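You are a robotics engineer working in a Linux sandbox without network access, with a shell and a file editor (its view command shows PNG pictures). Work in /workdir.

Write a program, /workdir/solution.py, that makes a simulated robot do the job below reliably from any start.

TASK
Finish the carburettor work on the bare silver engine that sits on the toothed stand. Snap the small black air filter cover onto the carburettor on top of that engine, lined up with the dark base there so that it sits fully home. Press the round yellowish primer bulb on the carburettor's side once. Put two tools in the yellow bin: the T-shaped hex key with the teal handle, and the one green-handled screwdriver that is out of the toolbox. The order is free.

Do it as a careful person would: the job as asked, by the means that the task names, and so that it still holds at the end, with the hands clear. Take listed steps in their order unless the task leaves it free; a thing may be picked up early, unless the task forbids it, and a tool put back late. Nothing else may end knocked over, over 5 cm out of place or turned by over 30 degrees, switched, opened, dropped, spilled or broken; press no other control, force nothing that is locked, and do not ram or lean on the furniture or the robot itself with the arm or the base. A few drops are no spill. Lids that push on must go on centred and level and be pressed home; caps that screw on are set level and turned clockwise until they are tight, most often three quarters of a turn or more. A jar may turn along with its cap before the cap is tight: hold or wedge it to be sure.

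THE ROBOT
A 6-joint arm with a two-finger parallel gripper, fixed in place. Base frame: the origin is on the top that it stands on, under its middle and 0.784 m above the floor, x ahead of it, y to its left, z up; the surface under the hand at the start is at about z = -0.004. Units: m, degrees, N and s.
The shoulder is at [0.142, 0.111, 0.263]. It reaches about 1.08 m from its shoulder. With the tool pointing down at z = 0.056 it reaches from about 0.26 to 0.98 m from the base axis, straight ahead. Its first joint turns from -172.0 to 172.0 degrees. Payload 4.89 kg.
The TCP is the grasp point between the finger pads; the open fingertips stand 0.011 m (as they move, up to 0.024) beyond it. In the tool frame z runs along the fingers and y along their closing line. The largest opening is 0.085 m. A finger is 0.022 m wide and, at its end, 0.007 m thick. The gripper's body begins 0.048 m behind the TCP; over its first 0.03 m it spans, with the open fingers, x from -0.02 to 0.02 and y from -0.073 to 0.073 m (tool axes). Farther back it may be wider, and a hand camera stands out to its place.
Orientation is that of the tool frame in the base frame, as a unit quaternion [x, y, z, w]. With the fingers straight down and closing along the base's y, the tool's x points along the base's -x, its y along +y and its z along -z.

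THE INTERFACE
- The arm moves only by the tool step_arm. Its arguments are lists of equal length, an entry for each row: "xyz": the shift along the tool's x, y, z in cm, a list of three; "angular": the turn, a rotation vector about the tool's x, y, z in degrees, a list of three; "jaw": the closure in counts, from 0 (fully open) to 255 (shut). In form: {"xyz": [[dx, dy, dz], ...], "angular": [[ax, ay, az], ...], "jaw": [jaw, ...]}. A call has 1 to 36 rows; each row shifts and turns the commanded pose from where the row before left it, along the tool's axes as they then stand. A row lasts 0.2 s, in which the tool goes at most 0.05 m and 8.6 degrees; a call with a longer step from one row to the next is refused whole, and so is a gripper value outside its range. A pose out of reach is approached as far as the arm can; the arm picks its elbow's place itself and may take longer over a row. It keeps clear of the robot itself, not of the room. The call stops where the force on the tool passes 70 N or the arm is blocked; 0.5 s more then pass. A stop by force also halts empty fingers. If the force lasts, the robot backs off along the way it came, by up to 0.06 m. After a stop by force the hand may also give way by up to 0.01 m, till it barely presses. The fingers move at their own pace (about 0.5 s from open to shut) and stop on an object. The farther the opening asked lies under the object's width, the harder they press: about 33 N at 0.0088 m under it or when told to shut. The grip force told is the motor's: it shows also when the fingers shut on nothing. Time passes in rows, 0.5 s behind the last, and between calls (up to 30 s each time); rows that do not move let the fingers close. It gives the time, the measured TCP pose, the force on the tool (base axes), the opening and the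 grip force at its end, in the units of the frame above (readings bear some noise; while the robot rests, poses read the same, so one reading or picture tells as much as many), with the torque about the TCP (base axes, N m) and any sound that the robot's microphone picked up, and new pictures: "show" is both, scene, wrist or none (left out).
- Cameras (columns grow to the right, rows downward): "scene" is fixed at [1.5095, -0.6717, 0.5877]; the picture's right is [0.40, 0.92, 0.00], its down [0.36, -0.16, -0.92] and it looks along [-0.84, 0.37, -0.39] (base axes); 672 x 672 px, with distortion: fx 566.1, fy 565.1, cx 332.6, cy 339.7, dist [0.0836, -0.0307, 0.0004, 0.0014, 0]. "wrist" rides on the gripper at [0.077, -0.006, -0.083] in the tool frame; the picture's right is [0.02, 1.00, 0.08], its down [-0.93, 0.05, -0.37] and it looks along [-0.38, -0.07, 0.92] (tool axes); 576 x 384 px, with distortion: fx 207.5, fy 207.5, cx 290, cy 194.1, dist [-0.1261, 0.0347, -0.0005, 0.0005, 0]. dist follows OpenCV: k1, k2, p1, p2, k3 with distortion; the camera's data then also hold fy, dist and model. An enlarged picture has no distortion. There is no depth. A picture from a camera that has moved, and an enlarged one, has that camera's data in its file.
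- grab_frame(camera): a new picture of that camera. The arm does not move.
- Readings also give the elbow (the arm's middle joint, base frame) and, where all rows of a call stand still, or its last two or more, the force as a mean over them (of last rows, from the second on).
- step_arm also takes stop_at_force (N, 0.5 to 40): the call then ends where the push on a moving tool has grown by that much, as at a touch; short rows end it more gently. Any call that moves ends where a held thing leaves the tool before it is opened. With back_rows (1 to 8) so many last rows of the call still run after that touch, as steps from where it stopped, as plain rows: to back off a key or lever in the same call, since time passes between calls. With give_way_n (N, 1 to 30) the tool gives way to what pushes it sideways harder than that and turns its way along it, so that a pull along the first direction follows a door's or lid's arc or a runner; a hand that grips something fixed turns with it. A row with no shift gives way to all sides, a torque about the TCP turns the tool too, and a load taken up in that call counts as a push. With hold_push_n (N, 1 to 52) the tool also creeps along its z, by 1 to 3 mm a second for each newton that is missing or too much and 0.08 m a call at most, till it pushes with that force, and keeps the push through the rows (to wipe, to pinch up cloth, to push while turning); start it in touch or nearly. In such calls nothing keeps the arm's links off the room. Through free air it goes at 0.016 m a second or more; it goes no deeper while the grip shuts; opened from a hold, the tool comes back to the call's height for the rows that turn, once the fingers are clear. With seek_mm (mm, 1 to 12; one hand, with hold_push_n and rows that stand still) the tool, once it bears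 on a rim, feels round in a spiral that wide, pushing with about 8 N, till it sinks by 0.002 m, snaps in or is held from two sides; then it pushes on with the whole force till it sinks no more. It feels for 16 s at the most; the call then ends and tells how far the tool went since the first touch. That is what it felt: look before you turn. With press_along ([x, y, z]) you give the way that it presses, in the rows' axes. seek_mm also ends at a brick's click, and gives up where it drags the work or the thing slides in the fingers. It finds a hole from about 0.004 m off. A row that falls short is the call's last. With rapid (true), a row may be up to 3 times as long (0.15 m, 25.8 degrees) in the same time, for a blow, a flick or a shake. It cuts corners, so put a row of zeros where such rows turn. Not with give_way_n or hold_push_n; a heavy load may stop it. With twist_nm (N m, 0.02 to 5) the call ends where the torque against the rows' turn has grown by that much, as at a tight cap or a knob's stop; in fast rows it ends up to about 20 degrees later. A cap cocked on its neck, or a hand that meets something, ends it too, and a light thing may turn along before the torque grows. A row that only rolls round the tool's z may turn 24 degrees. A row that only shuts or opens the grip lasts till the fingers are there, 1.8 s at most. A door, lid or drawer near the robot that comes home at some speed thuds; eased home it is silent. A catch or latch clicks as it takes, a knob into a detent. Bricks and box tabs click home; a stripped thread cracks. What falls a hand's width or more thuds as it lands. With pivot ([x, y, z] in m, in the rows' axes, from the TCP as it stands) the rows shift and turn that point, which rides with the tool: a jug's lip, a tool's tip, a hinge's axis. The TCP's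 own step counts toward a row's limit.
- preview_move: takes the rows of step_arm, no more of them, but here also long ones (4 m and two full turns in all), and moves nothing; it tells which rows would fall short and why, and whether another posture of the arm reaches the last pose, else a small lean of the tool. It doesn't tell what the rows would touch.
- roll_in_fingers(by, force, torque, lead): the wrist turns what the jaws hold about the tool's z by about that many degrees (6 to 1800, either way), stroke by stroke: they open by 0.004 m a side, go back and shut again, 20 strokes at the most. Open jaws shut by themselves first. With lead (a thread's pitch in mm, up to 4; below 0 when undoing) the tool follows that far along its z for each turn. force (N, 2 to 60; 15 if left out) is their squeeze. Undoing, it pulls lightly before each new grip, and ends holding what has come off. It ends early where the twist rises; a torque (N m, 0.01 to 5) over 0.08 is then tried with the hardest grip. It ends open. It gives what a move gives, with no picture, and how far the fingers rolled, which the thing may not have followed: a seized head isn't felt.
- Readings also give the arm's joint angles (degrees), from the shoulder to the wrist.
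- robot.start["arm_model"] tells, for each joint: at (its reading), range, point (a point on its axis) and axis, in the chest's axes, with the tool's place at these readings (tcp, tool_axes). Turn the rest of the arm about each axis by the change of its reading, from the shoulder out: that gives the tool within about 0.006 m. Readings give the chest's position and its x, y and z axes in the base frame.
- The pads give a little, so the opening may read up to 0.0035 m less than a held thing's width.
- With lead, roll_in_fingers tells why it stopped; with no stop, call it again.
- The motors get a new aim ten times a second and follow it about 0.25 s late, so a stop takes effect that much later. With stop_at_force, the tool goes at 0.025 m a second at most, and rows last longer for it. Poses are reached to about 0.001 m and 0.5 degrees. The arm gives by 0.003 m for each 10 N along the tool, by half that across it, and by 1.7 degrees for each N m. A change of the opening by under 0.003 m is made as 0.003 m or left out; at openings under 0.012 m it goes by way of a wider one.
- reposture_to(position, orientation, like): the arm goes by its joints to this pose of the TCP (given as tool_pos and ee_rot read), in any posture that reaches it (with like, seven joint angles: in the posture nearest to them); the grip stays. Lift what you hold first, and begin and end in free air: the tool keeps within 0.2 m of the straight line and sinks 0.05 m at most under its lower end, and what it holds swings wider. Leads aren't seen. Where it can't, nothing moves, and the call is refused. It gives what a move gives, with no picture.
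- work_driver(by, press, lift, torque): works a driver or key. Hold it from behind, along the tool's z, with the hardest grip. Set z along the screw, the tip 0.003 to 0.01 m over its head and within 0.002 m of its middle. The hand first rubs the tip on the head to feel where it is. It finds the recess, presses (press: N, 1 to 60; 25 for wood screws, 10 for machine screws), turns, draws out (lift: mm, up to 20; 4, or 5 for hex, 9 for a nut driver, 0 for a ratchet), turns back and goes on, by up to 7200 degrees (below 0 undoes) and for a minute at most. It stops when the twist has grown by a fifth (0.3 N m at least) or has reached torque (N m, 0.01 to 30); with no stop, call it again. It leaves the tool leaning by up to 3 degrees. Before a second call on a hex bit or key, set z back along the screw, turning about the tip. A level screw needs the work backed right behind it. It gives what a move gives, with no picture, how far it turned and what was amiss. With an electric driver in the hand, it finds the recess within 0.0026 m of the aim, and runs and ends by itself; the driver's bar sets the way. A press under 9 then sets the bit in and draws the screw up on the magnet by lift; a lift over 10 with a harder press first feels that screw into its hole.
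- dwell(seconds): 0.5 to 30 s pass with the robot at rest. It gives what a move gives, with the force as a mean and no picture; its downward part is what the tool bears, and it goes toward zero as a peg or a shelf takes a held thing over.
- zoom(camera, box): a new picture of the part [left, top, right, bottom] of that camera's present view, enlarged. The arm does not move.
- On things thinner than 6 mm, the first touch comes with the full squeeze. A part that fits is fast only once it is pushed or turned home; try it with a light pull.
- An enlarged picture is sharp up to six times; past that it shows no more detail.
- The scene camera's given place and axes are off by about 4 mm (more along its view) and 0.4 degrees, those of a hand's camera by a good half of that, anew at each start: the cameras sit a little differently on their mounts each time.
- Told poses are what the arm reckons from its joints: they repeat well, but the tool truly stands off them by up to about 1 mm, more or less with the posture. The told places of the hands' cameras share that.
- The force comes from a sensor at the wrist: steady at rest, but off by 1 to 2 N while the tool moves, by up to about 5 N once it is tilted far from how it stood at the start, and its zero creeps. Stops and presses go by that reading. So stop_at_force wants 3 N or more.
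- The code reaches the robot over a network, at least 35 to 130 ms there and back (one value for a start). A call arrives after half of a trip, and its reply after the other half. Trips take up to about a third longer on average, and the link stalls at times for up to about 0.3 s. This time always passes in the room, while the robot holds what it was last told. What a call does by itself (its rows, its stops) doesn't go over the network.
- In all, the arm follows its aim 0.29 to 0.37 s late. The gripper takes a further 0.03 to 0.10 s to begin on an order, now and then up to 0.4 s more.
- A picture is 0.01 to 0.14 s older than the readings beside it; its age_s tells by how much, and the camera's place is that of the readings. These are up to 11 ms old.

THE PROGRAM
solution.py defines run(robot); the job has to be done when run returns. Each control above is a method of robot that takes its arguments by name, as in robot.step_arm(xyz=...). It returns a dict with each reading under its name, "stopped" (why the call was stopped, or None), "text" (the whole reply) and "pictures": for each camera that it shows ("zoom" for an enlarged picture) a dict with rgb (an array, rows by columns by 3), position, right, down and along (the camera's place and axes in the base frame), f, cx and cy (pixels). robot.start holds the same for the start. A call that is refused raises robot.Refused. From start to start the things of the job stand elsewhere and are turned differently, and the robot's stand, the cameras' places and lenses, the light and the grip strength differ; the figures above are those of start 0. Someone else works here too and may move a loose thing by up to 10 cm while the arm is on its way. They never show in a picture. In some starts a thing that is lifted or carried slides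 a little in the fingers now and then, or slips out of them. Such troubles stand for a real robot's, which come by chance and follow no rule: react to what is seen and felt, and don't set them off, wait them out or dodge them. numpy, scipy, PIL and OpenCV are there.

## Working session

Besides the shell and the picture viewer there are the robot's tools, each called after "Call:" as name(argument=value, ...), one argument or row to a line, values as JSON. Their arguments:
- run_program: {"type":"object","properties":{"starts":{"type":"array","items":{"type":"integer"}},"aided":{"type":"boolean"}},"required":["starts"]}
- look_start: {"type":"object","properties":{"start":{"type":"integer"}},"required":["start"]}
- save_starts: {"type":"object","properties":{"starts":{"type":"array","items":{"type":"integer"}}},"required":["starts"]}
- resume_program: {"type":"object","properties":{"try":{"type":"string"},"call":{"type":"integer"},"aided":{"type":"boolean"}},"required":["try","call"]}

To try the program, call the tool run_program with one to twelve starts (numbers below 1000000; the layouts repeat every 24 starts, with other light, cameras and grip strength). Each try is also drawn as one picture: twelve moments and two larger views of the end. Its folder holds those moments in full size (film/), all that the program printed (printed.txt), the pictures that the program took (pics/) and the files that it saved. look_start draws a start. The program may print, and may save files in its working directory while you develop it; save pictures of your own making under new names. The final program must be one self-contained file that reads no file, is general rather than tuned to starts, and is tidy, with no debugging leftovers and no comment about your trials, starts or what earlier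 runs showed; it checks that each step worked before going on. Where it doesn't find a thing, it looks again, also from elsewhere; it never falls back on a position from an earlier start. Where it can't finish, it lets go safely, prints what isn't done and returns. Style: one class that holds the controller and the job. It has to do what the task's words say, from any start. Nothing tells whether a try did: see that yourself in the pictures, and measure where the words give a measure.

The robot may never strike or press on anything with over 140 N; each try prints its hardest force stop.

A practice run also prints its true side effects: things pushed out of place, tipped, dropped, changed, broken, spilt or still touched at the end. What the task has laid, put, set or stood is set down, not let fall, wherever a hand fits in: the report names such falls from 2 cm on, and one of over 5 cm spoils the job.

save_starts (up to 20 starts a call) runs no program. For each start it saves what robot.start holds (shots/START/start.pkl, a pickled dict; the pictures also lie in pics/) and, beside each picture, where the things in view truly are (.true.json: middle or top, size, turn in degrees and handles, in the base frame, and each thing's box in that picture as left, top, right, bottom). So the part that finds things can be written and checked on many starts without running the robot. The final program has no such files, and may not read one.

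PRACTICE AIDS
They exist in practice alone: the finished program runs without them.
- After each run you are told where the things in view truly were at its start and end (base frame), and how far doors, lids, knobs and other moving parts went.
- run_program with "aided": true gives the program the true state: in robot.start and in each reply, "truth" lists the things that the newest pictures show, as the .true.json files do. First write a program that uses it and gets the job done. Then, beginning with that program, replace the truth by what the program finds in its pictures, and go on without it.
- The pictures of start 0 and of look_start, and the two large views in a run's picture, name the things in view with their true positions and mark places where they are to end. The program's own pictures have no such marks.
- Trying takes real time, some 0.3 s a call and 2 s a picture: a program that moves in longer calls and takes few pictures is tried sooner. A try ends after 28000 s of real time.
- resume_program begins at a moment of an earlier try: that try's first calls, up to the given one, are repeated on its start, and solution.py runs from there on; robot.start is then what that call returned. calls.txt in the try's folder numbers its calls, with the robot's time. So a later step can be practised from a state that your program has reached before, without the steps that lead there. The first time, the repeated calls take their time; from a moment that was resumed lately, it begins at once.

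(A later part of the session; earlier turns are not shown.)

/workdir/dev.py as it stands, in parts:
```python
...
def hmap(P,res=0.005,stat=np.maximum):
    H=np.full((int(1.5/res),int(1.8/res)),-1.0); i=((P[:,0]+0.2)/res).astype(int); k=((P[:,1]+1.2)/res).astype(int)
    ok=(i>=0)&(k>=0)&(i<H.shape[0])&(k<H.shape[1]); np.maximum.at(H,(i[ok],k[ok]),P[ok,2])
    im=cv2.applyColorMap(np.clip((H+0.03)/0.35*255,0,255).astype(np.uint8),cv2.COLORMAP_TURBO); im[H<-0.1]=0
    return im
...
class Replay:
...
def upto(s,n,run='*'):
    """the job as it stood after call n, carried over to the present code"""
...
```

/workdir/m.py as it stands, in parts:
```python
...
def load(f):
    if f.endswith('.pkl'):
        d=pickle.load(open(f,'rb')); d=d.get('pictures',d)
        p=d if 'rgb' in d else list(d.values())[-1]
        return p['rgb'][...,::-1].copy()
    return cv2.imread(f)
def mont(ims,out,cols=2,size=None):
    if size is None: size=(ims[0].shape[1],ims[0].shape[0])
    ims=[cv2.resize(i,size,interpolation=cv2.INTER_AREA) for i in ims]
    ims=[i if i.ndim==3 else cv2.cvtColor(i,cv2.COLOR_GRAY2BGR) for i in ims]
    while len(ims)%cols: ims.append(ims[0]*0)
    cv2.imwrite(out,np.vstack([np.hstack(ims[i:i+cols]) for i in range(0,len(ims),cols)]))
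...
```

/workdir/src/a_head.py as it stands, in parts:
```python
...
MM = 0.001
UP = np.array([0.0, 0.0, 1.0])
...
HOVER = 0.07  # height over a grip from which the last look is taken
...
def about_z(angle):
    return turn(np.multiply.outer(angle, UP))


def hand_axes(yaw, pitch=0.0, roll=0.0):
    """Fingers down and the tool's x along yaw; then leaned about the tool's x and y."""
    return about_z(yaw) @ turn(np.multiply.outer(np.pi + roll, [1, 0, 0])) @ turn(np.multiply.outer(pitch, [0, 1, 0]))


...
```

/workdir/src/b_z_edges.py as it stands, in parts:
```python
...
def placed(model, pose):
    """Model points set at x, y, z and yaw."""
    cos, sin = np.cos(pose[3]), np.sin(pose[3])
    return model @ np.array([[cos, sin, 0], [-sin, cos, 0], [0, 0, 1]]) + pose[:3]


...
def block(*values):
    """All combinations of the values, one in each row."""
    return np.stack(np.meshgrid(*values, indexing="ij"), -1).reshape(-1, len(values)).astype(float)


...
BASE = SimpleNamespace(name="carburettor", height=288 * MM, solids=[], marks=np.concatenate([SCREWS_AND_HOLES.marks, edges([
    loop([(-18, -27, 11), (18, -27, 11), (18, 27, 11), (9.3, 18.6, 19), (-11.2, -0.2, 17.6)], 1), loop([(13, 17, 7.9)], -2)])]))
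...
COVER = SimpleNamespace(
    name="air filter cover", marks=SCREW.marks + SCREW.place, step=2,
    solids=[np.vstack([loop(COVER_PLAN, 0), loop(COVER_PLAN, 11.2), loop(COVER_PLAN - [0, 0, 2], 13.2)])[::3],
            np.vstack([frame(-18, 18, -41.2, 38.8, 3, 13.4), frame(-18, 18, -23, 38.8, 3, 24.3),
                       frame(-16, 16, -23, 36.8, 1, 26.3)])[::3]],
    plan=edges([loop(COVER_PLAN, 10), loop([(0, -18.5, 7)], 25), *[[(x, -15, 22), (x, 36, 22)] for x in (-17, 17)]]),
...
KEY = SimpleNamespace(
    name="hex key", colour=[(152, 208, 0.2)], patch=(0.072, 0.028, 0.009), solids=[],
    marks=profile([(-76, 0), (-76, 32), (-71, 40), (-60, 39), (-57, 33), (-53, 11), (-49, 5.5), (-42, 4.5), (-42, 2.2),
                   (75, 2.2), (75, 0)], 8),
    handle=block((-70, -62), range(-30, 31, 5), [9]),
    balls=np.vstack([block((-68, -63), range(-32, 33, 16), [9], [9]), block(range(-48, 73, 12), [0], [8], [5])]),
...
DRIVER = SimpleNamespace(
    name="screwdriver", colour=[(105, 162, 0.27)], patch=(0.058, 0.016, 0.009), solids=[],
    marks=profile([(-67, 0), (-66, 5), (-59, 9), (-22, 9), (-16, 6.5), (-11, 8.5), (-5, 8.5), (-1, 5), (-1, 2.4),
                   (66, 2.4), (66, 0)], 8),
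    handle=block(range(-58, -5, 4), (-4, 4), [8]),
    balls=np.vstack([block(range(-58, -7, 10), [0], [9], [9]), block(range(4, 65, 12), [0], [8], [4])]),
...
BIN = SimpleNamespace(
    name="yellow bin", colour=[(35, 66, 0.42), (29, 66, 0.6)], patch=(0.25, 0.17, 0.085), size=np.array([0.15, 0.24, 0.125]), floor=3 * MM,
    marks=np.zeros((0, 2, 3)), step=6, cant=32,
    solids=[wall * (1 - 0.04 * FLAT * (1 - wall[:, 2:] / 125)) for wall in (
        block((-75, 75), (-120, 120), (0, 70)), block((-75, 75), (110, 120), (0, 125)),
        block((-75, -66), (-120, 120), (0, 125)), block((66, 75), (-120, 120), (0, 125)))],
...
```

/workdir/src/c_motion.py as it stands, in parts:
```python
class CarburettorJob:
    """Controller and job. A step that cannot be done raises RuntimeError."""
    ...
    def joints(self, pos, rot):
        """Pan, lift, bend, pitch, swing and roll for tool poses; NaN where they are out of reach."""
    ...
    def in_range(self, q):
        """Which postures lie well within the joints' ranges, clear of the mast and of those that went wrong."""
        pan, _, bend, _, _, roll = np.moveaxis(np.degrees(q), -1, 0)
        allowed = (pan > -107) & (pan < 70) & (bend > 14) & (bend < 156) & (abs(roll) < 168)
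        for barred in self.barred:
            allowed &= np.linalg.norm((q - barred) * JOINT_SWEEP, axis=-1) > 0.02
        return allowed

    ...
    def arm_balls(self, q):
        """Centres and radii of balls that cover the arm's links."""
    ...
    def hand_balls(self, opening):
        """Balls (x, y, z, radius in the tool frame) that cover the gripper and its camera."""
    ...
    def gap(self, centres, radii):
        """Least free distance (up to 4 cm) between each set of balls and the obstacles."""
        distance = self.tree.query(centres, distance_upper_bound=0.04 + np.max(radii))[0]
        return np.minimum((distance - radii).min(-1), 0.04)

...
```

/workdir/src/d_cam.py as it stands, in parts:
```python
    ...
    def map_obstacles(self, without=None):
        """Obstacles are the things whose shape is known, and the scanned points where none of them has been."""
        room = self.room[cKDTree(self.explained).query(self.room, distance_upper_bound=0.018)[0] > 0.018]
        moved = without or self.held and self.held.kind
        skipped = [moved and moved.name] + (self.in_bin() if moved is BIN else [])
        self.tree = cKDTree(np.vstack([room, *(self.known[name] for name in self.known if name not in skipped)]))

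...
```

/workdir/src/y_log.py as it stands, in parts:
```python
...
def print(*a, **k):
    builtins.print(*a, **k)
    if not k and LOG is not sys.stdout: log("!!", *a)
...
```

```bash
cd /workdir && cat dev.py ed.py m.py st.py trk.py slips.py lay.py; ls runs runs/025 runs/025/*|head -80
```

```text
import pickle,glob,os,numpy as np,cv2,time
from m import mont
np.set_printoptions(suppress=True,precision=4,linewidth=200)
exec(''.join(open(f).read() for f in sorted(glob.glob('/workdir/src/[a-wy]_*.py'))))
def job(D):
    j=CarburettorJob(SimpleNamespace(start=D['start'])); return j
def data(s,run='*'):
    return pickle.load(open(sorted(glob.glob(f'/workdir/runs/{run}_start{s}/data.pkl'))[-1],'rb'))
def hmap(P,res=0.005,stat=np.maximum):
    H=np.full((int(1.5/res),int(1.8/res)),-1.0); i=((P[:,0]+0.2)/res).astype(int); k=((P[:,1]+1.2)/res).astype(int)
    ok=(i>=0)&(k>=0)&(i<H.shape[0])&(k<H.shape[1]); np.maximum.at(H,(i[ok],k[ok]),P[ok,2])
    im=cv2.applyColorMap(np.clip((H+0.03)/0.35*255,0,255).astype(np.uint8),cv2.COLORMAP_TURBO); im[H<-0.1]=0
    return im
class End(BaseException): pass
class Replay:
    Refused=KeyError
    def __init__(s,start,run='*',stop=10**9):
        f=sorted(glob.glob(f'/workdir/runs/{run}_start{start}/rec.pkl'))[-1]
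        d=pickle.load(open(f,'rb')); s.start,s.calls,s.i,s.stop=d['start'],d['calls'],0,stop; Rec.n=0
    def __getattr__(s,name):
        def call(**kw):
            if s.i>=min(len(s.calls),s.stop): raise End()
            n,k,r=s.calls[s.i]; s.i+=1; Rec.n=s.i
            if n!=name or (n=='step_arm' and (len(k['xyz'])!=len(kw['xyz']) or abs(np.array(k['xyz'])-kw['xyz']).max()>0.05)): print('DIVERGED at',s.i,n,name); raise End()
            return r
        return call
def old(start,run='*'):
    """namespace of the program as it ran"""
    f=sorted(glob.glob(f'/workdir/runs/{run}_start{start}/rec.pkl'))[-1].replace('rec.pkl','solution.py')
    ns={'mont':1}; exec(open(f).read(),ns); ns['Rec']=Rec; return ns
def state_at(R,j,n):
    """set the job's readings as they were at call n; returns that reply"""
    for c in R.calls[:n]:
        if 'tool_pos' in c[2]: last=c[2]
    j.read(last); j.pos,j.rot=j.true_pos,j.true_rot
    return R.calls[n-1][2]
def tr(r,name):
    for t in r.get('truth') or []:
        if t['name']==name: return t
def recal(R,j,ns,table):
    corners = block((-0.03, 0.03), (-0.03, 0.03), [0]); shots=[]; j.mount=np.zeros(6)
    for n in ns:
        r=state_at(R,j,n); c=tr(r,'carburettor'); v=j.hand_view(r['pictures']['zoom'])
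        pose=fit_base(v,search_edges([v],BASE.marks,np.r_[c['centre'][:2],c['centre'][2]+0.018],0.02,0.001)[0])[0]
        shots.append((v,project(v,placed(corners,pose))))
    def misses(v):
        off = [(project(remounted(view, v[4:]), placed(corners, v[:4])) - pixels) * np.linalg.norm(view.pos - pose[:3]) / view.f for view, pixels in shots]
        return np.r_[np.ravel(off) / 0.0003, v[4:] / [0.002, 0.002, 0.003, 0.004, 0.004, 0.004]]
    o = least_squares(misses, np.r_[pose, j.mount], loss="soft_l1", f_scale=2, x_scale=MM); print(o.status,o.nfev,o.cost); o = least_squares(misses, np.r_[pose, j.mount], x_scale=MM); best=o.x; print(o.status,o.nfev,o.cost,o.fun.round(1))
    j.mount=best[4:]; d=best[2]-BASE.height-table; j.mount[:3]+=d*j.eye_axes[2]; j.table=table
    print('mount',j.mount*1000,abs(misses(best)[:-6]).max(),d)
def upto(s,n,run='*'):
    """the job as it stood after call n, carried over to the present code"""
    ns=old(s,run); ns['log']=lambda *a:None; ns['print']=lambda *a:None
    R=Replay(s,run,stop=n); o=ns['CarburettorJob'](R)
    try: o.run()
    except End: pass
    j=CarburettorJob(R); j.__dict__.update(o.__dict__)
    if j.held: j.held.kind={k.name:k for k in (KEY,DRIVER,COVER,BIN)}[j.held.kind.name]
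    return j
def sub(p,a,b):
    import glob
    p=glob.glob(f'/workdir/src/{p}*')[0] if not p.endswith('.py') else p
    s=open(p).read(); assert s.count(a)>=1,(p,a); open(p,'w').write(s.replace(a,b))
def between(p,a,b,new):
    import glob
    p=glob.glob(f'/workdir/src/{p}*')[0]
    s=open(p).read(); i=s.index(a); k=s.index(b,i+1) if b else len(s); open(p,'w').write(s[:i]+new+s[k:])
import sys,cv2,numpy as np,pickle
def load(f):
    if f.endswith('.pkl'):
        d=pickle.load(open(f,'rb')); d=d.get('pictures',d)
        p=d if 'rgb' in d else list(d.values())[-1]
        return p['rgb'][...,::-1].copy()
    return cv2.imread(f)
def mont(ims,out,cols=2,size=None):
    if size is None: size=(ims[0].shape[1],ims[0].shape[0])
    ims=[cv2.resize(i,size,interpolation=cv2.INTER_AREA) for i in ims]
    ims=[i if i.ndim==3 else cv2.cvtColor(i,cv2.COLOR_GRAY2BGR) for i in ims]
    while len(ims)%cols: ims.append(ims[0]*0)
    cv2.imwrite(out,np.vstack([np.hstack(ims[i:i+cols]) for i in range(0,len(ims),cols)]))
if __name__=='__main__':
    cols=int(sys.argv[1]); g=float(sys.argv[2]); ims=[]
    for f in sys.argv[3:]:
        i=load(f); i=(255*(i/255.)**g).astype(np.uint8); cv2.putText(i,f[-28:],(5,15),0,0.5,(0,255,255),1); ims.append(i)
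    mont(ims,'/workdir/v/a.png',cols,None if cols<=3 else (1728//cols,1152//cols))
from dev import *
import sys
s=int(sys.argv[1]); R=Replay(s); a,b=(int(x) for x in sys.argv[2:4]); full=len(sys.argv)>4
for i,(n,k,r) in enumerate(R.calls):
    if a<=i+1<=b and (full or r.get('stopped') or r.get('heard') or 'reach' in r['text']):
        if n!='step_arm': print(i+1,n); continue
        ex=[l for l in r['text'].split('\n') if not l.startswith(('clock','tool_pos','ee_rot','contact_f','wrist_t','width','gripper_f','joint','elbow','chest','truth','mean'))]
        print(i+1,len(k['xyz']),r['tool_pos'],r['contact_force'],r['width'],r['joint angles'][3],' '.join(ex)[:150])
from dev import *
import sys
s=int(sys.argv[1]); R=Replay(s); a,b=(int(x) for x in sys.argv[2:4]); j=CarburettorJob(R)
N=dict(carb='carburettor',key='four millimetre tee hex key',drv='short green screwdriver',bin='parts bin',cov='air filter cover',eng='bare engine')
last={}
for i,(n,k,r) in enumerate(R.calls):
    if 'tool_pos' in r: j.read(r)
    if a<=i+1<=b and n!='step_arm':
        for q in sys.argv[4:]:
            t=tr(r,N.get(q,q))
            if t and last.get(q)!=(t['centre'],t.get('yaw')):
                last[q]=(t['centre'],t.get('yaw')); d=(np.array(t['centre'])-j.true_pos)@j.true_rot
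                print(i+1,q,t['centre'],t.get('yaw'),t.get('tilt'),t.get('foot_top_z'),*(('in hand',(d*1000).round(1),j.width) if np.linalg.norm(d)<0.08 else ()))
from dev import *
import re,sys
NM={'four millimetre tee hex key':'key','short green screwdriver':'drv','air filter cover':'cov','parts bin':'bin'}
for f in sorted(glob.glob(f'runs/{sys.argv[1]}_start*/rec.pkl')):
    run,s=re.findall(r'(\d+)_start(\d+)',f)[0]
    R=Replay(s,run); j=CarburettorJob(R); ep={}; last={}; near={}; o=[]; clock=0
    for i,(n,k,r) in enumerate(R.calls):
        if 'tool_pos' in r:
            j.read(r); clock=r['clock']
            for nm,c in last.items():
                if np.linalg.norm(c-j.true_pos)<(0.16 if nm=='parts bin' else 0.1): near[nm]=True
            if 'left the tool' in r['text']: o.append(f'OUT@{i+1}')
        for t in r.get('truth') or []:
            nm=t['name']; c=np.array(t.get('centre',[0,0,0]))
            if n=='step_arm': continue
            if nm in last and np.linalg.norm(last[nm]-c)>0.012 and not near.get(nm): o.append(f'MOVED {nm}@{i+1} {(c-last[nm]).round(3)}')
            last[nm]=c
            d=(c-j.true_pos)@j.true_rot
            if nm in NM and nm!='parts bin' and np.linalg.norm(d)<0.09 and j.reply['gripper_force']>15 and j.width>0.002:
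                e=ep.setdefault(NM[nm],[]); x=(int(d[0]*1000),int(d[2]*1000),round(j.width*1000,1))
                if not e or abs(np.subtract(x,e[-1])).max()>2: e.append(x)
    print(run,s,ep,o)
from dev import *
import json
def truth(s):
    T={}
    for f in glob.glob(f'shots/{s}/pics/*.true.json'):
        d=json.load(open(f)); d=d if isinstance(d,list) else d.get('things',d)
        for t in d: T[t['name']]=t
    return T
N=dict(carb='carburettor',key='four millimetre tee hex key',drv='short green screwdriver',bin='parts bin')
if __name__=='__main__':
  for s in range(24):
    T=truth(s); st=pickle.load(open(f'shots/{s}/start.pkl','rb'))
    o=''
    for k,n in N.items():
        if n in T:
            c=np.array(T[n]['centre'])-[0.06,0,0]; o+=f" {k} az{np.degrees(heading(c)):5.0f} r{np.hypot(*c[:2]):.2f} y{(T[n]['yaw']-np.degrees(heading(c))+180)%360-180:5.0f} |"
        else: o+=f' {k} none                 |'
    p=np.array(st['tool_pos'])-[0.06,0,0]
    print(f'{s:2d}',o,f"start az{np.degrees(heading(p)):4.0f} r{np.hypot(*p[:2]):.2f} z{p[2]:.2f}")
runs:
003_start0
004_start0
005_start0
006_start0
007_start0
008_start0
009_start0
011_start0
012_start0
012_start13
013_start1
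013_start10
013_start16
013_start18
013_start2
013_start20
013_start21
013_start22
013_start23
013_start3
013_start5
013_start8
014_start16
015_start16
016_start0
016_start13
016_start16
016_start18
017_start18
018_start0
018_start1
018_start2
018_start3
018_start4
018_start5
019_start0
019_start2
019_start4
019_start6
019_start7
019_start8
020_start10
020_start11
020_start12
020_start13
020_start14
020_start15
020_start16
020_start9
021_start17
021_start19
021_start20
021_start21
021_start22
022_start22
023_start19
024_start11
024_start4
025_start10
025_start18
025_start23
025_start26
025_start35
025_start45
025_start46
ls: cannot access 'runs/025/*': No such file or directory
```

View /workdir/start0/pics/000_scene.png

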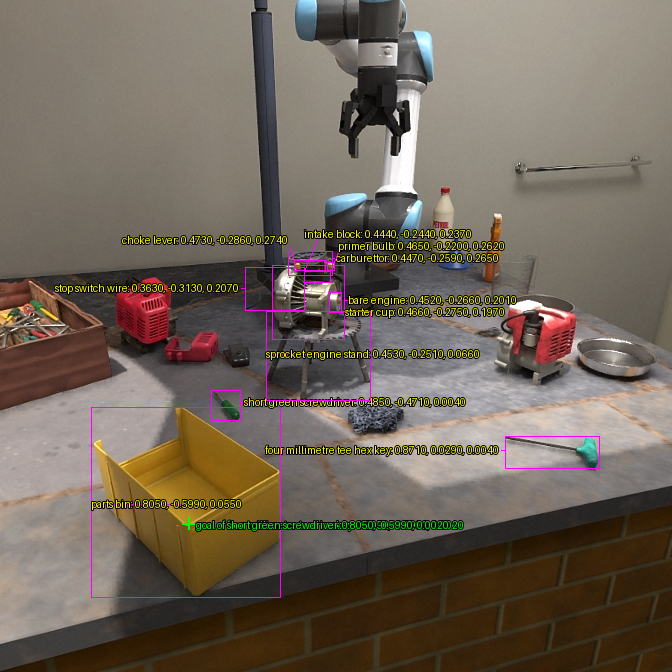

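```bash
cd /workdir && for s in 46 23 18; do echo == $s; ls runs/025_start$s; cat runs/025_start$s/log.txt | grep -v "^\[[0-9]*\] \(push\|base\|screw\)" | cut -c1-190; done
```

```text
== 46
calls.txt
film
film.png
log.txt
pics
printed.txt
rec.pkl
solution.py
[43] mount [-3.1953  1.3706  1.1186 -7.0283 -1.7036 -3.7109] res 1.7571
[52] table -0.0008 -0.0011
[57] bulb True 7.8243 0.0077 0.0
[64] bin [ 0.843  -0.6906 -0.0011 -0.9925] [0.1309 0.2476 0.1424] 0.8299
[64] plan hex key 1.5 None
[69] hex key [ 0.7389  0.0272 -0.0011  6.1203] 0.9592 1.0
[79] air filter cover [ 0.3408 -0.3698 -0.0011  1.4876] 1.1963 1
[83] bin [ 0.8407 -0.6931 -0.0011 -0.984 ] [0.1317 0.2472 0.1431] 0.7924
[83] shift yellow bin [-0.0682 -0.0437  0.1419] 1.1734 [ 0.2388 -0.1704 -0.956 ] by [-0.1556  0.1556  0.    ] 1.6297
[85] check bin 246 0.9837 1.0
[93] gripped yellow bin 0.0101 [ 0.66 -0.84  0.31] 0.0 [ 0.0006 -0.0005 -0.    ]
[104] bin [ 0.709  -0.5345 -0.0011 -1.0262] [0.1325 0.2467 0.1435] 0.691
[109] hex key [ 0.7373  0.0273 -0.0011  6.1176] 0.9922 1.0
[109] plan hex key 3.5742 (np.float64(1.118879020478639), array([ 0.02  , -0.0026,  0.0259]), array([ 0.    ,  0.1392, -0.9903]))
[111] hex key [ 0.7384  0.028  -0.0011  6.1018] 1.0988 1.0
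[119] gripped hex key 0.0043 [-0.18  0.    0.18] 31.4 [-0.0001  0.0005 -0.0005]
[120] berth [ 0.0249 -0.03    0.0534] 108.9455 [ 0.0761 -0.3589 -0.9303]
[122] check bin 80 0.975 0.9875
[133] put down hex key [-0.0003 -0.0003 -0.0083] [ 0.13 -1.12  2.53]
[141] bin [ 0.7118 -0.5294 -0.0011 -1.0224] [0.1333 0.2476 0.1443] 0.7673
[142] hex key [ 0.7042 -0.5655  0.0149 -2.2515] 1.4609 1.0
[142] plan screwdriver 1.475 (np.float64(0.12566370614359174), array([-0.0332, -0.    ,  0.0267]), array([-0.1045,  0.    , -0.9945]))
[147] plan screwdriver 1.475 (np.float64(0.12566370614359174), array([-0.0332, -0.    ,  0.0267]), array([-0.1045,  0.    , -0.9945]))
[157] gripped screwdriver 0.0187 [-0.51 -0.05 -0.15] 34.6 [-0.0001  0.0001 -0.0005]
[158] berth [-0.0135 -0.0202  0.0295] 119.1002 [-0.0805  0.1629 -0.9834]
[160] check bin 54 0.7963 0.9259
[166] put down screwdriver [-0.0004 -0.0006  0.0016] [-1.21  0.99  6.17]
[174] bin [ 0.7114 -0.5293 -0.0011 -1.0295] [0.1341 0.248  0.1444] 0.8259
[179] bin [ 0.7115 -0.529  -0.0011 -1.0306] [0.1343 0.2479 0.1444] 0.8584
[179] astray [-0.1292  0.164   0.     -0.0466]
[179] !! Trying again: the yellow bin cannot be moved from where it is.
[184] bin [ 0.7113 -0.529  -0.0011 -1.0304] [0.1344 0.248  0.1443] 0.8488
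[184] astray [-0.1294  0.164   0.     -0.0464]
[184] !! Trying again: the yellow bin cannot be moved from where it is.
[189] bin [ 0.7113 -0.5292 -0.0011 -1.0298] [0.1345 0.2481 0.1443] 0.842
[189] astray [-0.1294  0.1639  0.     -0.0458]
[189] !! Trying again: the yellow bin cannot be moved from where it is.
[194] bin [ 0.7114 -0.5293 -0.0011 -1.0307] [0.1346 0.2481 0.1442] 0.8524
[194] astray [-0.1293  0.1638  0.     -0.0467]
[194] !! Trying again: the yellow bin cannot be moved from where it is.
[199] bin [ 0.7114 -0.5292 -0.0011 -1.0305] [0.1346 0.2482 0.1441] 0.8525
[199] astray [-0.1293  0.1638  0.     -0.0464]
[199] !! Trying again: the yellow bin cannot be moved from where it is.
[204] bin [ 0.7116 -0.5293 -0.0011 -1.0304] [0.1347 0.2482 0.144 ] 0.8447
[204] astray [-0.1291  0.1638  0.     -0.0464]
[204] !! Trying again: the yellow bin cannot be moved from where it is.
[209] air filter cover [ 0.3405 -0.3698 -0.0011  1.4771] 1.2855 1
[209] plan air filter cover 0.024 (np.float64(0.023970540648257415), array([ 0.    , -0.008 ,  0.0211]), array([-0.,  0., -1.]))
[211] air filter cover [ 0.3406 -0.3705 -0.0011  1.4788] 1.3314 1
[218] gripped air filter cover 0.0569 [ 0.03 -0.22 -0.24] 34.5 [-0.0001  0.0001  0.0002]
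[251] !! Not done: putting the bin back.
== 23
calls.txt
film
film.png
log.txt
pics
printed.txt
rec.pkl
solution.py
[35] mount [-0.3194  0.0082 -0.2165  0.6612 -0.9109  0.2495] res 0.9748
[42] table -0.0057 -0.0013
[47] bulb True 8.1758 0.0073 0.0
[54] bin [ 0.649  -0.8324 -0.0013  1.552 ] [0.1359 0.2351 0.1438] 0.739
[54] plan hex key 1.5 None
[59] hex key [ 0.186  -0.2621 -0.0013  1.1379] 1.0403 1.0
[69] air filter cover [ 0.0784 -0.984  -0.0013  2.1801] 1.0902 1
[73] bin [ 0.6491 -0.8325 -0.0013  1.5492] [0.136  0.2352 0.1439] 0.7848
[73] shift yellow bin [0.065  0.0445 0.1436] 0.587 [ 0.3089 -0.0067 -0.9511] by [-0.0518  0.1932  0.    ] 0.937
[75] check bin 253 0.7233 0.9565
[83] gripped yellow bin 0.0027 [1.45 1.62 0.75] 31.1 [ 0.0002 -0.0004 -0.0002]
[94] bin [ 0.5953 -0.6404 -0.0013  1.5548] [0.1362 0.2366 0.144 ] 0.662
[99] hex key [ 0.185  -0.2616 -0.0013  1.1321] 1.0938 1.0
[99] plan hex key 0.8839 (np.float64(0.0), array([-0.028 , -0.    ,  0.0255]), array([ 0.,  0., -1.]))
[101] hex key [ 0.1883 -0.2626 -0.0013  1.1348] 1.2996 1.0
[109] gripped hex key 0.0046 [0.45 0.4  0.57] 32.0 [-0.0004 -0.0003 -0.0006]
[110] berth [ 0.0017 -0.016   0.0285] -120.0 [-0. -0. -1.]
[113] check bin 96 0.9167 0.9479
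[121] put down hex key [ 0.0004 -0.0011  0.0005] [-1.05  1.19  4.93]
[129] bin [ 0.5992 -0.6361 -0.0013  1.5477] [0.137  0.2364 0.144 ] 0.7978
[130] hex key [ 0.5871 -0.625   0.0021  2.6031] 1.4384 1.0
[130] plan screwdriver 1.5 None
[134] bin [ 0.599  -0.6358 -0.0013  1.5486] [0.1372 0.2361 0.144 ] 0.772
[134] shift yellow bin [-0.0656  0.      0.1415] 0.0 [ 0.  0. -1.] by [0.0283 0.0283 0.    ] -0.29
[136] check bin 166 0.2349 0.4217
[136] !! Trying again: the yellow bin is no longer where it was.
[137] plan screwdriver 1.5 None
[141] bin [ 0.5955 -0.6403 -0.0013  1.5533] [0.1371 0.2365 0.1439] 0.6932
[141] shift yellow bin [-0.0656  0.      0.1414] 0.0 [ 0.  0. -1.] by [0.0283 0.0283 0.    ] -0.29
[143] check bin 230 0.8174 0.9522
[150] gripped yellow bin 0.0027 [-0.51 -0.68  0.75] 31.0 [-0.0002 -0.      0.    ]
[161] bin [ 0.6243 -0.615  -0.0013  1.5498] [0.1372 0.2369 0.1439] 0.7414
[166] plan screwdriver 1.8588 (np.float64(0.7), array([0.02  , 0.    , 0.0255]), array([ 0., -0., -1.]))
[176] gripped screwdriver 0.0042 [-0.18  0.9   0.05] 32.2 [0.     0.0005 0.0004]
[177] berth [-0.0177  0.016   0.0463] -118.9455 [ 0.1259 -0.2493 -0.9602]
[179] check bin 95 0.9789 1.0
[192] put down screwdriver [-0.0012 -0.0006 -0.0081] [1.41 2.12 1.87]
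[200] bin [ 0.6279 -0.6107 -0.0013  1.5455] [0.1373 0.2364 0.1438] 0.8201
[205] bin [ 0.6283 -0.6103 -0.0013  1.548 ] [0.1374 0.2361 0.1438] 0.7603
[205] astray [-0.0208  0.2222  0.     -0.0012]
[205] !! Trying again: the yellow bin cannot be moved from where it is.
[210] bin [ 0.6283 -0.6104 -0.0013  1.5467] [0.1375 0.236  0.1438] 0.771
[210] astray [-0.0208  0.2221  0.     -0.0024]
[210] !! Trying again: the yellow bin cannot be moved from where it is.
[215] bin [ 0.6282 -0.6105 -0.0013  1.5493] [0.1375 0.2359 0.1437] 0.7604
[215] astray [-0.0208  0.222   0.      0.0001]
[215] !! Trying again: the yellow bin cannot be moved from where it is.
[220] bin [ 0.6282 -0.6106 -0.0013  1.5491] [0.1375 0.2359 0.1437] 0.7531
[220] astray [-0.0209  0.222   0.     -0.0001]
[220] !! Trying again: the yellow bin cannot be moved from where it is.
[225] bin [ 0.6284 -0.6104 -0.0013  1.549 ] [0.1375 0.2359 0.1437] 0.7565
[225] astray [-0.0207  0.2222  0.     -0.0002]
[225] !! Trying again: the yellow bin cannot be moved from where it is.
[230] bin [ 0.6282 -0.6106 -0.0013  1.549 ] [0.1375 0.2359 0.1437] 0.7652
[230] astray [-0.0209  0.2219  0.     -0.0002]
[230] !! Trying again: the yellow bin cannot be moved from where it is.
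[236] air filter cover [ 0.0782 -0.9845 -0.0013  2.1723] 1.2651 1
[236] plan air filter cover inf None
[236] !! Trying again: the air filter cover cannot be moved from where it is.
[242] air filter cover [ 0.0784 -0.9845 -0.0013  2.1675] 1.2523 1
[242] plan air filter cover inf None
[242] !! Trying again: the air filter cover cannot be moved from where it is.
[248] air filter cover [ 0.0783 -0.9846 -0.0013  2.1677] 1.2815 1
[248] plan air filter cover inf None
[248] !! Trying again: the air filter cover cannot be moved from where it is.
[254] air filter cover [ 0.0783 -0.9844 -0.0013  2.1665] 1.274 1
[254] plan air filter cover inf None
[254] !! Trying again: the air filter cover cannot be moved from where it is.
[260] air filter cover [ 0.0781 -0.9846 -0.0013  2.1677] 1.2935 1
[260] plan air filter cover inf None
[260] !! Trying again: the air filter cover cannot be moved from where it is.
[266] air filter cover [ 0.0783 -0.9844 -0.0013  2.1674] 1.2899 1
[266] plan air filter cover inf None
[266] !! Trying again: the air filter cover cannot be moved from where it is.
[267] !! Not done: putting the bin back.
[267] !! Not done: snapping the air filter cover on.
== 18
calls.txt
film
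film.png
log.txt
pics
printed.txt
rec.pkl
solution.py
[35] mount [ 0.42   -2.6957  3.2685  3.3592  0.5405 -1.2   ] res 1.3478
[44] table -0.0082 -0.0075
[49] bulb True 7.9377 0.0084 -0.2094
[54] bin [ 0.1046 -0.3302 -0.0075  1.44  ] [0.1481 0.2368 0.125 ] 0.7642
[54] plan hex key 0.0264 (np.float64(0.0), array([-0.028 ,  0.    ,  0.0255]), array([ 0., -0., -1.]))
[59] hex key [ 0.0337 -1.1085 -0.0075  4.3885] 1.1805 1.0
[59] plan hex key inf None
[59] !! Trying again: the hex key cannot be moved from where it is.
[60] plan hex key 0.0264 (np.float64(0.0), array([-0.028 ,  0.    ,  0.0255]), array([ 0., -0., -1.]))
[65] hex key [ 0.0333 -1.1082 -0.0075  4.3954] 1.1366 1.0
[65] plan hex key inf None
[65] !! Trying again: the hex key cannot be moved from where it is.
[66] plan hex key 0.0264 (np.float64(0.0), array([-0.028 ,  0.    ,  0.0255]), array([ 0., -0., -1.]))
[71] hex key [ 0.0332 -1.1078 -0.0075  4.3958] 1.1368 1.0
[71] plan hex key inf None
[71] !! Trying again: the hex key cannot be moved from where it is.
[72] plan hex key 0.0264 (np.float64(0.0), array([-0.028 ,  0.    ,  0.0255]), array([ 0., -0., -1.]))
[77] hex key [ 0.0333 -1.1079 -0.0075  4.3958] 1.1489 1.0
[77] plan hex key inf None
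[77] !! Trying again: the hex key cannot be moved from where it is.
[78] plan hex key 0.0264 (np.float64(0.0), array([-0.028 ,  0.    ,  0.0255]), array([ 0., -0., -1.]))
[83] hex key [ 0.0331 -1.1083 -0.0075  4.395 ] 1.1414 1.0
[83] plan hex key inf None
[83] !! Trying again: the hex key cannot be moved from where it is.
[84] plan hex key 0.0264 (np.float64(0.0), array([-0.028 ,  0.    ,  0.0255]), array([ 0., -0., -1.]))
[89] hex key [ 0.0334 -1.1077 -0.0075  4.3957] 1.1345 1.0
[89] plan hex key inf None
[89] !! Trying again: the hex key cannot be moved from where it is.
[89] plan screwdriver 0.1298 (np.float64(0.0), array([-0.035 ,  0.    ,  0.0257]), array([ 0., -0., -1.]))
[94] plan screwdriver 0.1298 (np.float64(0.0), array([-0.035 ,  0.    ,  0.0257]), array([ 0., -0., -1.]))
[105] gripped screwdriver 0.0189 [-0.21 -0.04  0.71] 37.3 [ 0.0007 -0.0001 -0.0008]
[106] berth [ 0.0006 -0.0326  0.0287] -240.0 [-0.  0. -1.]
[108] check bin 92 0.8152 0.8804
[115] put down screwdriver [ 0.0003  0.0003 -0.0001] [-0.05  1.05  9.86]
[123] bin [ 0.0994 -0.3325 -0.0075  1.4375] [0.148 0.237 0.125] 0.6179
[129] air filter cover [ 0.5066 -0.6754 -0.0075  4.5595] 1.3745 1
[129] plan air filter cover 0.174 (np.float64(0.17402554320701338), array([-0.    , -0.0067,  0.0221]), array([ 0.    , -0.1045, -0.9945]))
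[132] air filter cover [ 0.5072 -0.675  -0.0075  4.561 ] 1.0193 1
[140] gripped air filter cover 0.0567 [-0.3   0.03  0.22] 37.9 [-0.0006 -0.0003  0.0001]
[160] !! Not done: putting the hex key into the bin.
```

```bash
cd /workdir && python lay.py
```

```text
 0  carb az  -34 r0.47 y   82 | key az    2 r0.81 y -134 | drv az  -48 r0.63 y -124 | bin az  -39 r0.96 y  -29 | start az -16 r0.39 z0.48
 1  carb az  -24 r0.44 y   85 | key az   10 r0.74 y  -85 | drv az  -15 r0.82 y   12 | bin az  -31 r0.84 y -102 | start az -69 r0.42 z0.44
 2  carb az  -16 r0.47 y   78 | key az    8 r0.71 y  -94 | drv az  -14 r0.94 y  -91 | bin az  -33 r0.98 y   64 | start az -28 r0.41 z0.49
 3  carb az  -22 r0.79 y  -62 | key az  -46 r1.00 y  -26 | drv az  -48 r0.66 y -155 | bin az  -50 r0.36 y  113 | start az -18 r0.45 z0.42
 4  carb az  -23 r0.43 y   83 | key az   15 r0.75 y   77 | drv az  -25 r0.82 y  -89 | bin az  -38 r0.92 y   32 | start az -14 r0.50 z0.46
 5  carb az  -19 r0.67 y  -66 | key az  -54 r0.91 y  -49 | drv az  -34 r0.57 y  -74 | bin az  -58 r0.44 y -112 | start az -71 r0.54 z0.45
 6  carb az  -36 r0.46 y   86 | key az    7 r0.76 y -127 | drv az  -48 r0.64 y  137 | bin az  -37 r0.97 y -105 | start az -66 r0.46 z0.42
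 7  carb az  -27 r0.46 y   83 | key az    7 r0.61 y -143 | drv az  -13 r0.83 y   34 | bin az  -45 r0.95 y -114 | start az -62 r0.44 z0.50
 8  carb az  -11 r0.60 y  -72 | key az  -47 r0.92 y -170 | drv az  -47 r0.61 y   35 | bin az  -48 r0.33 y   42 | start az -16 r0.48 z0.50
 9  carb az  -22 r0.50 y   79 | key az   21 r0.78 y  156 | drv az   -4 r0.82 y  -64 | bin az  -30 r0.88 y -171 | start az  -2 r0.50 z0.50
10  carb az  -60 r0.71 y  -62 | key az  -84 r1.07 y   29 | drv az  -76 r0.50 y  -23 | bin az  -89 r0.50 y   82 | start az -95 r0.48 z0.52
11  carb az  -23 r0.50 y   81 | key az   12 r0.77 y  167 | drv az  -17 r0.89 y   48 | bin az  -31 r0.97 y    8 | start az -61 r0.43 z0.47
12  carb az  -16 r0.82 y  -62 | key az  -45 r0.99 y  121 | drv az  -37 r0.80 y  169 | bin az  -49 r0.38 y  173 | start az -19 r0.45 z0.45
13  carb az   24 r0.88 y  -61 | key az   -4 r1.01 y   84 | drv az   -5 r0.68 y   42 | bin az   -6 r0.46 y  -93 | start az   6 r0.41 z0.44
14  carb az  -28 r0.49 y   86 | key az   -1 r0.61 y   55 | drv az  -12 r0.78 y   21 | bin az  -30 r0.84 y   69 | start az -17 r0.51 z0.44
15  carb az  -14 r0.85 y  -60 | key az  -41 r1.00 y  118 | drv az  -38 r0.78 y -180 | bin az  -42 r0.45 y  -86 | start az -63 r0.53 z0.44
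16  carb az  -28 r0.41 y   83 | key az   18 r0.43 y   89 | drv az    0 r0.60 y  -57 | bin az  -32 r0.72 y -124 | start az  -6 r0.47 z0.43
17  carb az  -24 r0.87 y  -58 | key az  -45 r1.02 y  -25 | drv az  -50 r0.74 y -109 | bin az  -34 r0.34 y -174 | start az -13 r0.53 z0.45
18  carb az  -70 r0.86 y  -60 | key az  -91 r1.11 y  -17 | drv az  -83 r0.74 y  -60 | bin az  -83 r0.33 y  166 | start az -83 r0.46 z0.51
19  carb az  -21 r0.84 y  -61 | key az  -46 r0.96 y  126 | drv az  -51 r0.72 y  139 | bin az  -50 r0.40 y  -41 | start az -75 r0.54 z0.48
20  carb az  -16 r0.82 y  -59 | key az  -43 r0.90 y   -1 | drv az  -25 r0.72 y  -33 | bin az  -44 r0.57 y  -24 | start az   1 r0.50 z0.49
21  carb az  -33 r0.50 y   81 | key az   -3 r0.71 y  174 | drv az  -29 r0.71 y -110 | bin az  -46 r1.00 y   -8 | start az  -9 r0.58 z0.43
22  carb az  -28 r0.48 y   82 | key az    2 r0.68 y  -12 | drv az  -15 r0.84 y   -9 | bin az  -41 r1.05 y  -16 | start az  16 r0.44 z0.44
23  carb az  -86 r0.77 y -180 | key az  -64 r0.29 y  129 | drv az  -57 r0.58 y  146 | bin az  -55 r1.02 y  144 | start az -83 r0.48 z0.52
```

```bash
cd /workdir && ls runs/025_start23/film shots/23/pics && python -c "
from m import *
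mont([cv2.imread(f'shots/{s}/pics/'+sorted(__import__('os').listdir(f'shots/{s}/pics'))[1]) for s in (23,18)],'v/a.png',2)"
```

```text
runs/025_start23/film:
00_0s.png
01_19s.png
02_51s.png
03_71s.png
04_96s.png
05_129s.png
06_152s.png
07_198s.png
08_258s.png
09_326s.png
10_423s.png
11_490s.png

shots/23/pics:
000_scene.json
000_scene.png
000_scene.true.json
000_wrist.json
000_wrist.png
000_wrist.true.json
```

View /workdir/v/a.png

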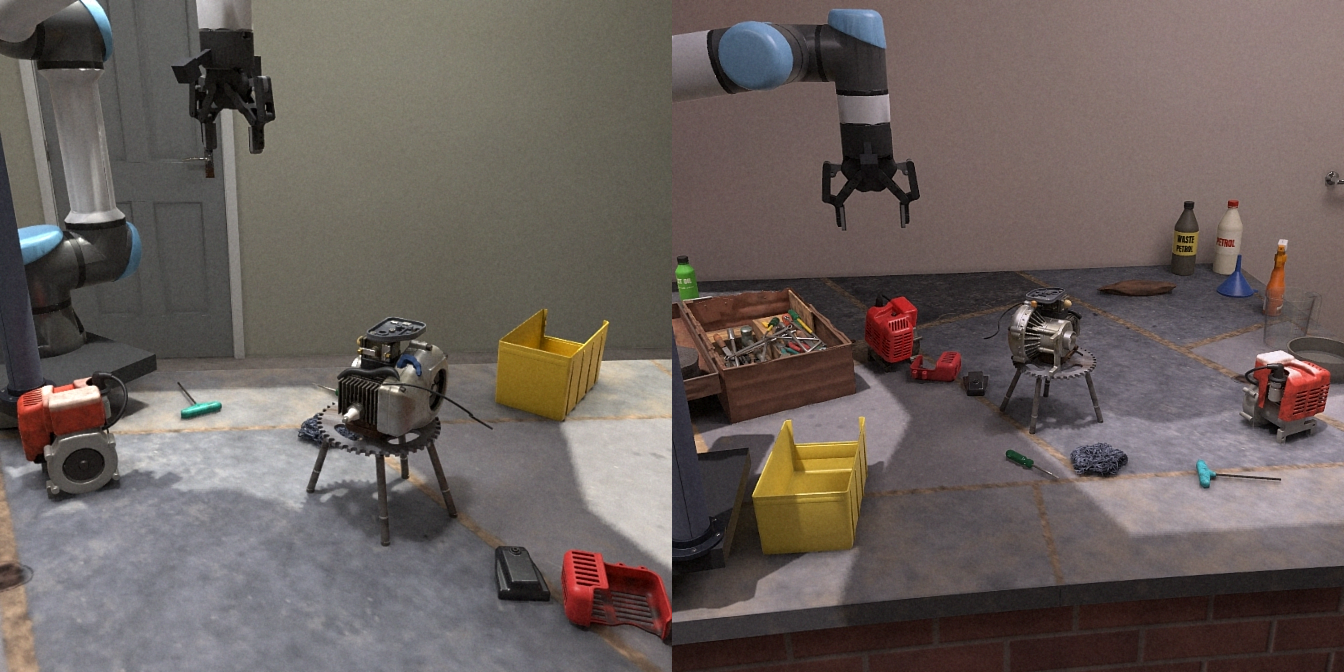

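```bash
cd /workdir && cat > t.py <<'E'
from dev import *
import sys
for s,n,kind in ((18,59,KEY),(23,236,COVER)):
    j=upto(s,n,'025'); pickle.dump({k:v for k,v in j.__dict__.items() if k not in('robot',)},open(f'/tmp/j{s}.pkl','wb'))
    pose=j.poses[kind.name]; print(s,'shoulder',j.shoulder,j.upper,j.fore,j.hand,j.link,j.offsets,'pose',pose,'base',j.poses[BASE.name])
    j.map_obstacles(without=kind)
    for x,y,way,width,cost in kind.grips:
        flip,pitch,roll=np.radians(block((0,180),range(-72,73,6),range(-40,41,8))).T
        rot=about_z(pose[3])@hand_axes(np.radians(way)+flip,pitch,roll)
        pos=placed(np.array([x,y,3])*MM,pose)-0.02*rot[...,2]+0.005*UP
        q=j.joints(pos,rot); ok=j.in_range(q); ok2=ok&j.in_range(j.joints(pos+HOVER*UP,rot))
        fin=np.isfinite(q).all(1)
        arm,rad=j.arm_balls(q[ok2]); g=j.gap(arm,rad+0.005) if ok2.any() else np.zeros(0)
        print((x,y),'finite',fin.sum(),'range',ok.sum(),ok2.sum(),'pan',np.degrees(np.nanmin(q[:,0])),np.degrees(np.nanmax(q[:,0])),'arm clear',(g>0).sum())
        T=np.c_[np.degrees(np.c_[flip,pitch,roll][ok2]),g*1000,np.degrees(q[ok2][:,[0,2,5]])][g>-0.002]
        print(T[np.argsort(abs(T[:,1])+2*abs(T[:,2]))][:8].round(0))
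E
python t.py
```

```text
18 shoulder [0.06   0.0001 0.263 ] 0.4250091251555472 0.3919875236530781 0.24209999999999998 0.09987477158922567 [0.    0.138 0.138 0.007 0.007 0.134 0.134] pose [ 0.0337 -1.1085 -0.0075  4.3885] base [ 0.3494 -0.8044  0.2805  4.0166]
(-28, 0) finite 0 range 0 0 pan -107.15108726735266 -88.37223230257685 arm clear 0
[]
(-66, 22) finite 16 range 10 10 pan -110.59737582519178 -82.97834885616464 arm clear 10
[[   0.    6.  -40.   20.  -96.   15.  100.]
 [ 180.   -6.   40.   20.  -96.   15.  -80.]
 [ 180.  -12.   40.   22.  -98.   20.  -82.]
 [   0.   12.  -40.   22.  -98.   20.   98.]
 [   0.   18.  -40.   27.  -99.   22.   97.]
 [ 180.  -18.   40.   27.  -99.   22.  -83.]
 [   0.   24.  -40.   36. -101.   21.   96.]
 [ 180.  -24.   40.   36. -101.   21.  -84.]]
(-66, -22) finite 30 range 22 22 pan -113.28853067161754 -85.07090492461579 arm clear 22
[[   0.    6.  -32.   40.  -99.   14.   98.]
 [ 180.   -6.   32.   40.  -99.   14.  -82.]
 [ 180.  -12.   32.   40. -101.   19.  -83.]
 [   0.   12.  -32.   40. -101.   19.   97.]
 [   0.    0.  -40.   27.  -97.   22.   99.]
 [ 180.    0.   40.   27.  -97.   22.  -81.]
 [ 180.  -18.   32.   40. -103.   21.  -85.]
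 [   0.   18.  -32.   40. -103.   21.   95.]]
(20, 0) finite 0 range 0 0 pan -107.2133295317362 -89.27376865900857 arm clear 0
[]
(58, 0) finite 0 range 0 0 pan -107.25882994097883 -89.93539147756074 arm clear 0
[]
23 shoulder [0.06   0.     0.2629] 0.42500189073384115 0.3920345629975707 0.24209999999999998 0.10008716201391665 [0.    0.138 0.138 0.007 0.007 0.134 0.134] pose [ 0.0782 -0.9845 -0.0013  2.1723] base [ 0.1157 -0.7713  0.2867  1.6408]
(0, -8) finite 140 range 128 128 pan -108.89215175170865 -81.97124286380534 arm clear 0
[]
(0, -16) finite 150 range 138 136 pan -108.61915932152561 -81.51845037709937 arm clear 0
[]
```

```bash
cd /workdir && cat >> dev.py <<'E'
def keep(s,n,run='*'):
    """upto, cached"""
    f=f'/tmp/j{s}_{n}_{run}.pkl'
    if not os.path.exists(f):
        j=upto(s,n,run); pickle.dump({k:v for k,v in j.__dict__.items() if k!='robot'},open(f,'wb'))
    j=CarburettorJob(Replay(s,run)); j.__dict__.update(pickle.load(open(f,'rb')))
    if j.held: j.held.kind={k.name:k for k in (KEY,DRIVER,COVER,BIN)}[j.held.kind.name]
    return j
E
cat > t.py <<'E'
from dev import *
j=keep(23,236,'025'); kind=COVER
pose=j.poses[kind.name]
j.map_obstacles(without=kind)
for x,y,way,width in [(0,-8,90,57),(0,10,90,59),(0,0,0,80),(0,0,60,70),(0,0,120,70),(0,0,30,70),(0,0,150,70)]:
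    flip,pitch,roll=np.radians(block((0,180),range(-72,73,6),range(-40,41,8))).T
    rot=about_z(pose[3])@hand_axes(np.radians(way)+flip,pitch,roll)
    pos=placed(np.array([x,y,3])*MM,pose)-0.02*rot[...,2]+0.008*UP
    q=j.joints(pos,rot); ok2=np.isfinite(q).all(1)
    arm,rad=j.arm_balls(q[ok2]); G=j.tree.query(arm)[0]-rad; g=G.min(1)
    b=j.hand_balls(0.07); hand=pos[ok2][:,None]+b[:,:3]@rot[ok2].swapaxes(1,2); h=(j.tree.query(hand)[0]-b[:,3]).min(1)
    T=np.c_[np.degrees(np.c_[flip,pitch,roll][ok2]),g*1000,G.argmin(1),h*1000,np.degrees(q[ok2][:,[0,2,4,5]])]
    T=T[T[:,0]==0]
    print(x,y,way); print(T[np.argsort(-T[:,3])][:5].round(0)); T=T[T[:,2]==0];print(T[np.argsort(-T[:,3])][:3].round(0))
P=j.tree.data; im=hmap(P,0.002); 
c=((pose[:2]+[0.2,1.2])/0.002).astype(int); 
for p in placed(COVER.balls[:,:3]*MM,pose): cv2.circle(im,tuple(((p[:2]+[0.2,1.2])/0.002).astype(int)[::-1].tolist()),3,(255,255,255),1)
cv2.imwrite('v/a.png',cv2.dilate(im,np.ones((3,3)))[:600,:700])
E
python t.py
```

```text
0 -8 90
[[   0.  -18.   32.   12.   39.    6. -106.    3.   36. -143.]
 [   0.  -18.   40.   -1.   39.    4. -107.   24.   42. -144.]
 [   0.  -12.   32.  -10.   39.    7. -105.   25.   32. -139.]
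 [   0.  -12.   40.  -23.   39.    6. -106.   34.   38. -139.]
 [   0.   -6.   24.  -32.   39.   11. -102.   21.   21. -135.]]
[[   0.   54.    0.  -43.   36.   18.  -86.   19.  -44. -135.]
 [   0.   60.    0.  -43.   36.   18.  -85.   12.  -49. -138.]
 [   0.   48.    0.  -46.   36.   17.  -87.   22.  -40. -132.]]
0 10 90
[[   0.  -18.   40.   17.   39.    3. -108.   13.   42. -145.]
 [   0.  -12.   32.    3.   39.    5. -105.   15.   32. -140.]
 [   0.  -12.   40.   -7.   39.    3. -107.   28.   38. -140.]
 [   0.   -6.   24.  -17.   39.    8. -103.    9.   22. -136.]
 [   0.   -6.   32.  -19.   39.    5. -104.   28.   28. -136.]]
[[   0.   54.    0.  -46.   36.    7.  -87.   11.  -44. -136.]
 [   0.   42.    0.  -46.   37.    5.  -89.   14.  -34. -131.]
 [   0.   48.    0.  -50.   37.    6.  -88.   15.  -39. -133.]]
0 0 0
[[   0.  -54.  -40.   48.    6.   -0. -111.   25.   62.  -23.]
 [   0.  -54.  -32.   44.   39.    4. -110.   31.   57.  -25.]
 [   0.  -60.  -32.   43.   39.    4. -110.   32.   59.  -16.]
 [   0.  -48.  -40.   39.    6.   -1. -110.   16.   59.  -31.]
 [   0.  -48.  -32.   36.   39.    3. -110.   26.   54.  -32.]]
[[   0.  -72.    0.   13.   39.   26. -109.   37.   50.  -22.]
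 [   0.  -66.    0.    5.   39.   25. -108.   43.   47.  -28.]
 [   0.  -60.    0.   -4.   39.   23. -107.   46.   43.  -33.]]
0 0 60
[[   0.  -48.   40.   40.    6.    1. -110.   16.   59. -128.]
 [   0.  -42.   40.   35.   39.    0. -109.   27.   54. -122.]
 [   0.  -42.   32.   28.   39.    5. -109.   17.   50. -122.]
 [   0.  -36.   24.   17.   39.    7. -107.    7.   42. -117.]
 [   0.  -36.   40.   17.   39.   -0. -108.   35.   48. -117.]]
[]
0 0 120
[[   0.    0.   40.   14.   39.   11. -107.    8.   39. -169.]
 [   0.    6.   32.  -10.   39.   15. -105.   24.   30. -164.]
 [   0.    6.   40.  -12.   39.   12. -106.   28.   38. -163.]
 [   0.    6.   24.  -24.   39.   18. -103.   16.   22. -163.]
 [   0.   12.   40.  -29.   39.   12. -106.   37.   36. -159.]]
[[   0.   36.    0.  -45.   35.   25.  -93.   42.  -13. -162.]
 [   0.   24.    0.  -45.   39.   25.  -95.   30.   -8. -161.]
 [   0.   72.    0.  -45.   41.    1.  -91.   38.  -24. -172.]]
0 0 30
[[   0.  -60.    8.   52.   39.   26. -110.   25.   59.  -80.]
 [   0.  -60.   16.   45.   39.   21. -110.   31.   58.  -80.]
 [   0.  -60.   24.   40.   39.   17. -110.   34.   57.  -81.]
 [   0.  -60.    0.   38.    6.   25. -110.   16.   60.  -80.]
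 [   0.  -54.    0.   37.   39.   25. -109.   16.   54.  -80.]]
[[   0.  -60.    0.   38.    6.   25. -110.   16.   60.  -80.]
 [   0.  -54.    0.   37.   39.   25. -109.   16.   54.  -80.]
 [   0.  -48.    0.   22.   39.   24. -108.   15.   48.  -79.]]
0 0 150
[[   0.   18.   32.   10.   39.    6. -106.    8.   35.  168.]
 [   0.   36.   40.    9.   39.    4. -108.   41.   45. -177.]
 [   0.   24.   40.    7.   39.    4. -108.   24.   44.  172.]
 [   0.   30.   40.    4.   39.    4. -108.   34.   45.  177.]
 [   0.   42.   40.    2.   39.    5. -108.   44.   44. -171.]]
[[   0.   72.    0.  -37.   37.   -0. -101.   50.   14.  175.]
 [   0.   66.    0.  -42.   37.    1. -100.   53.   14.  174.]
 [   0.   42.    0.  -43.   39.   17.  -99.   52.    9.  170.]]
```

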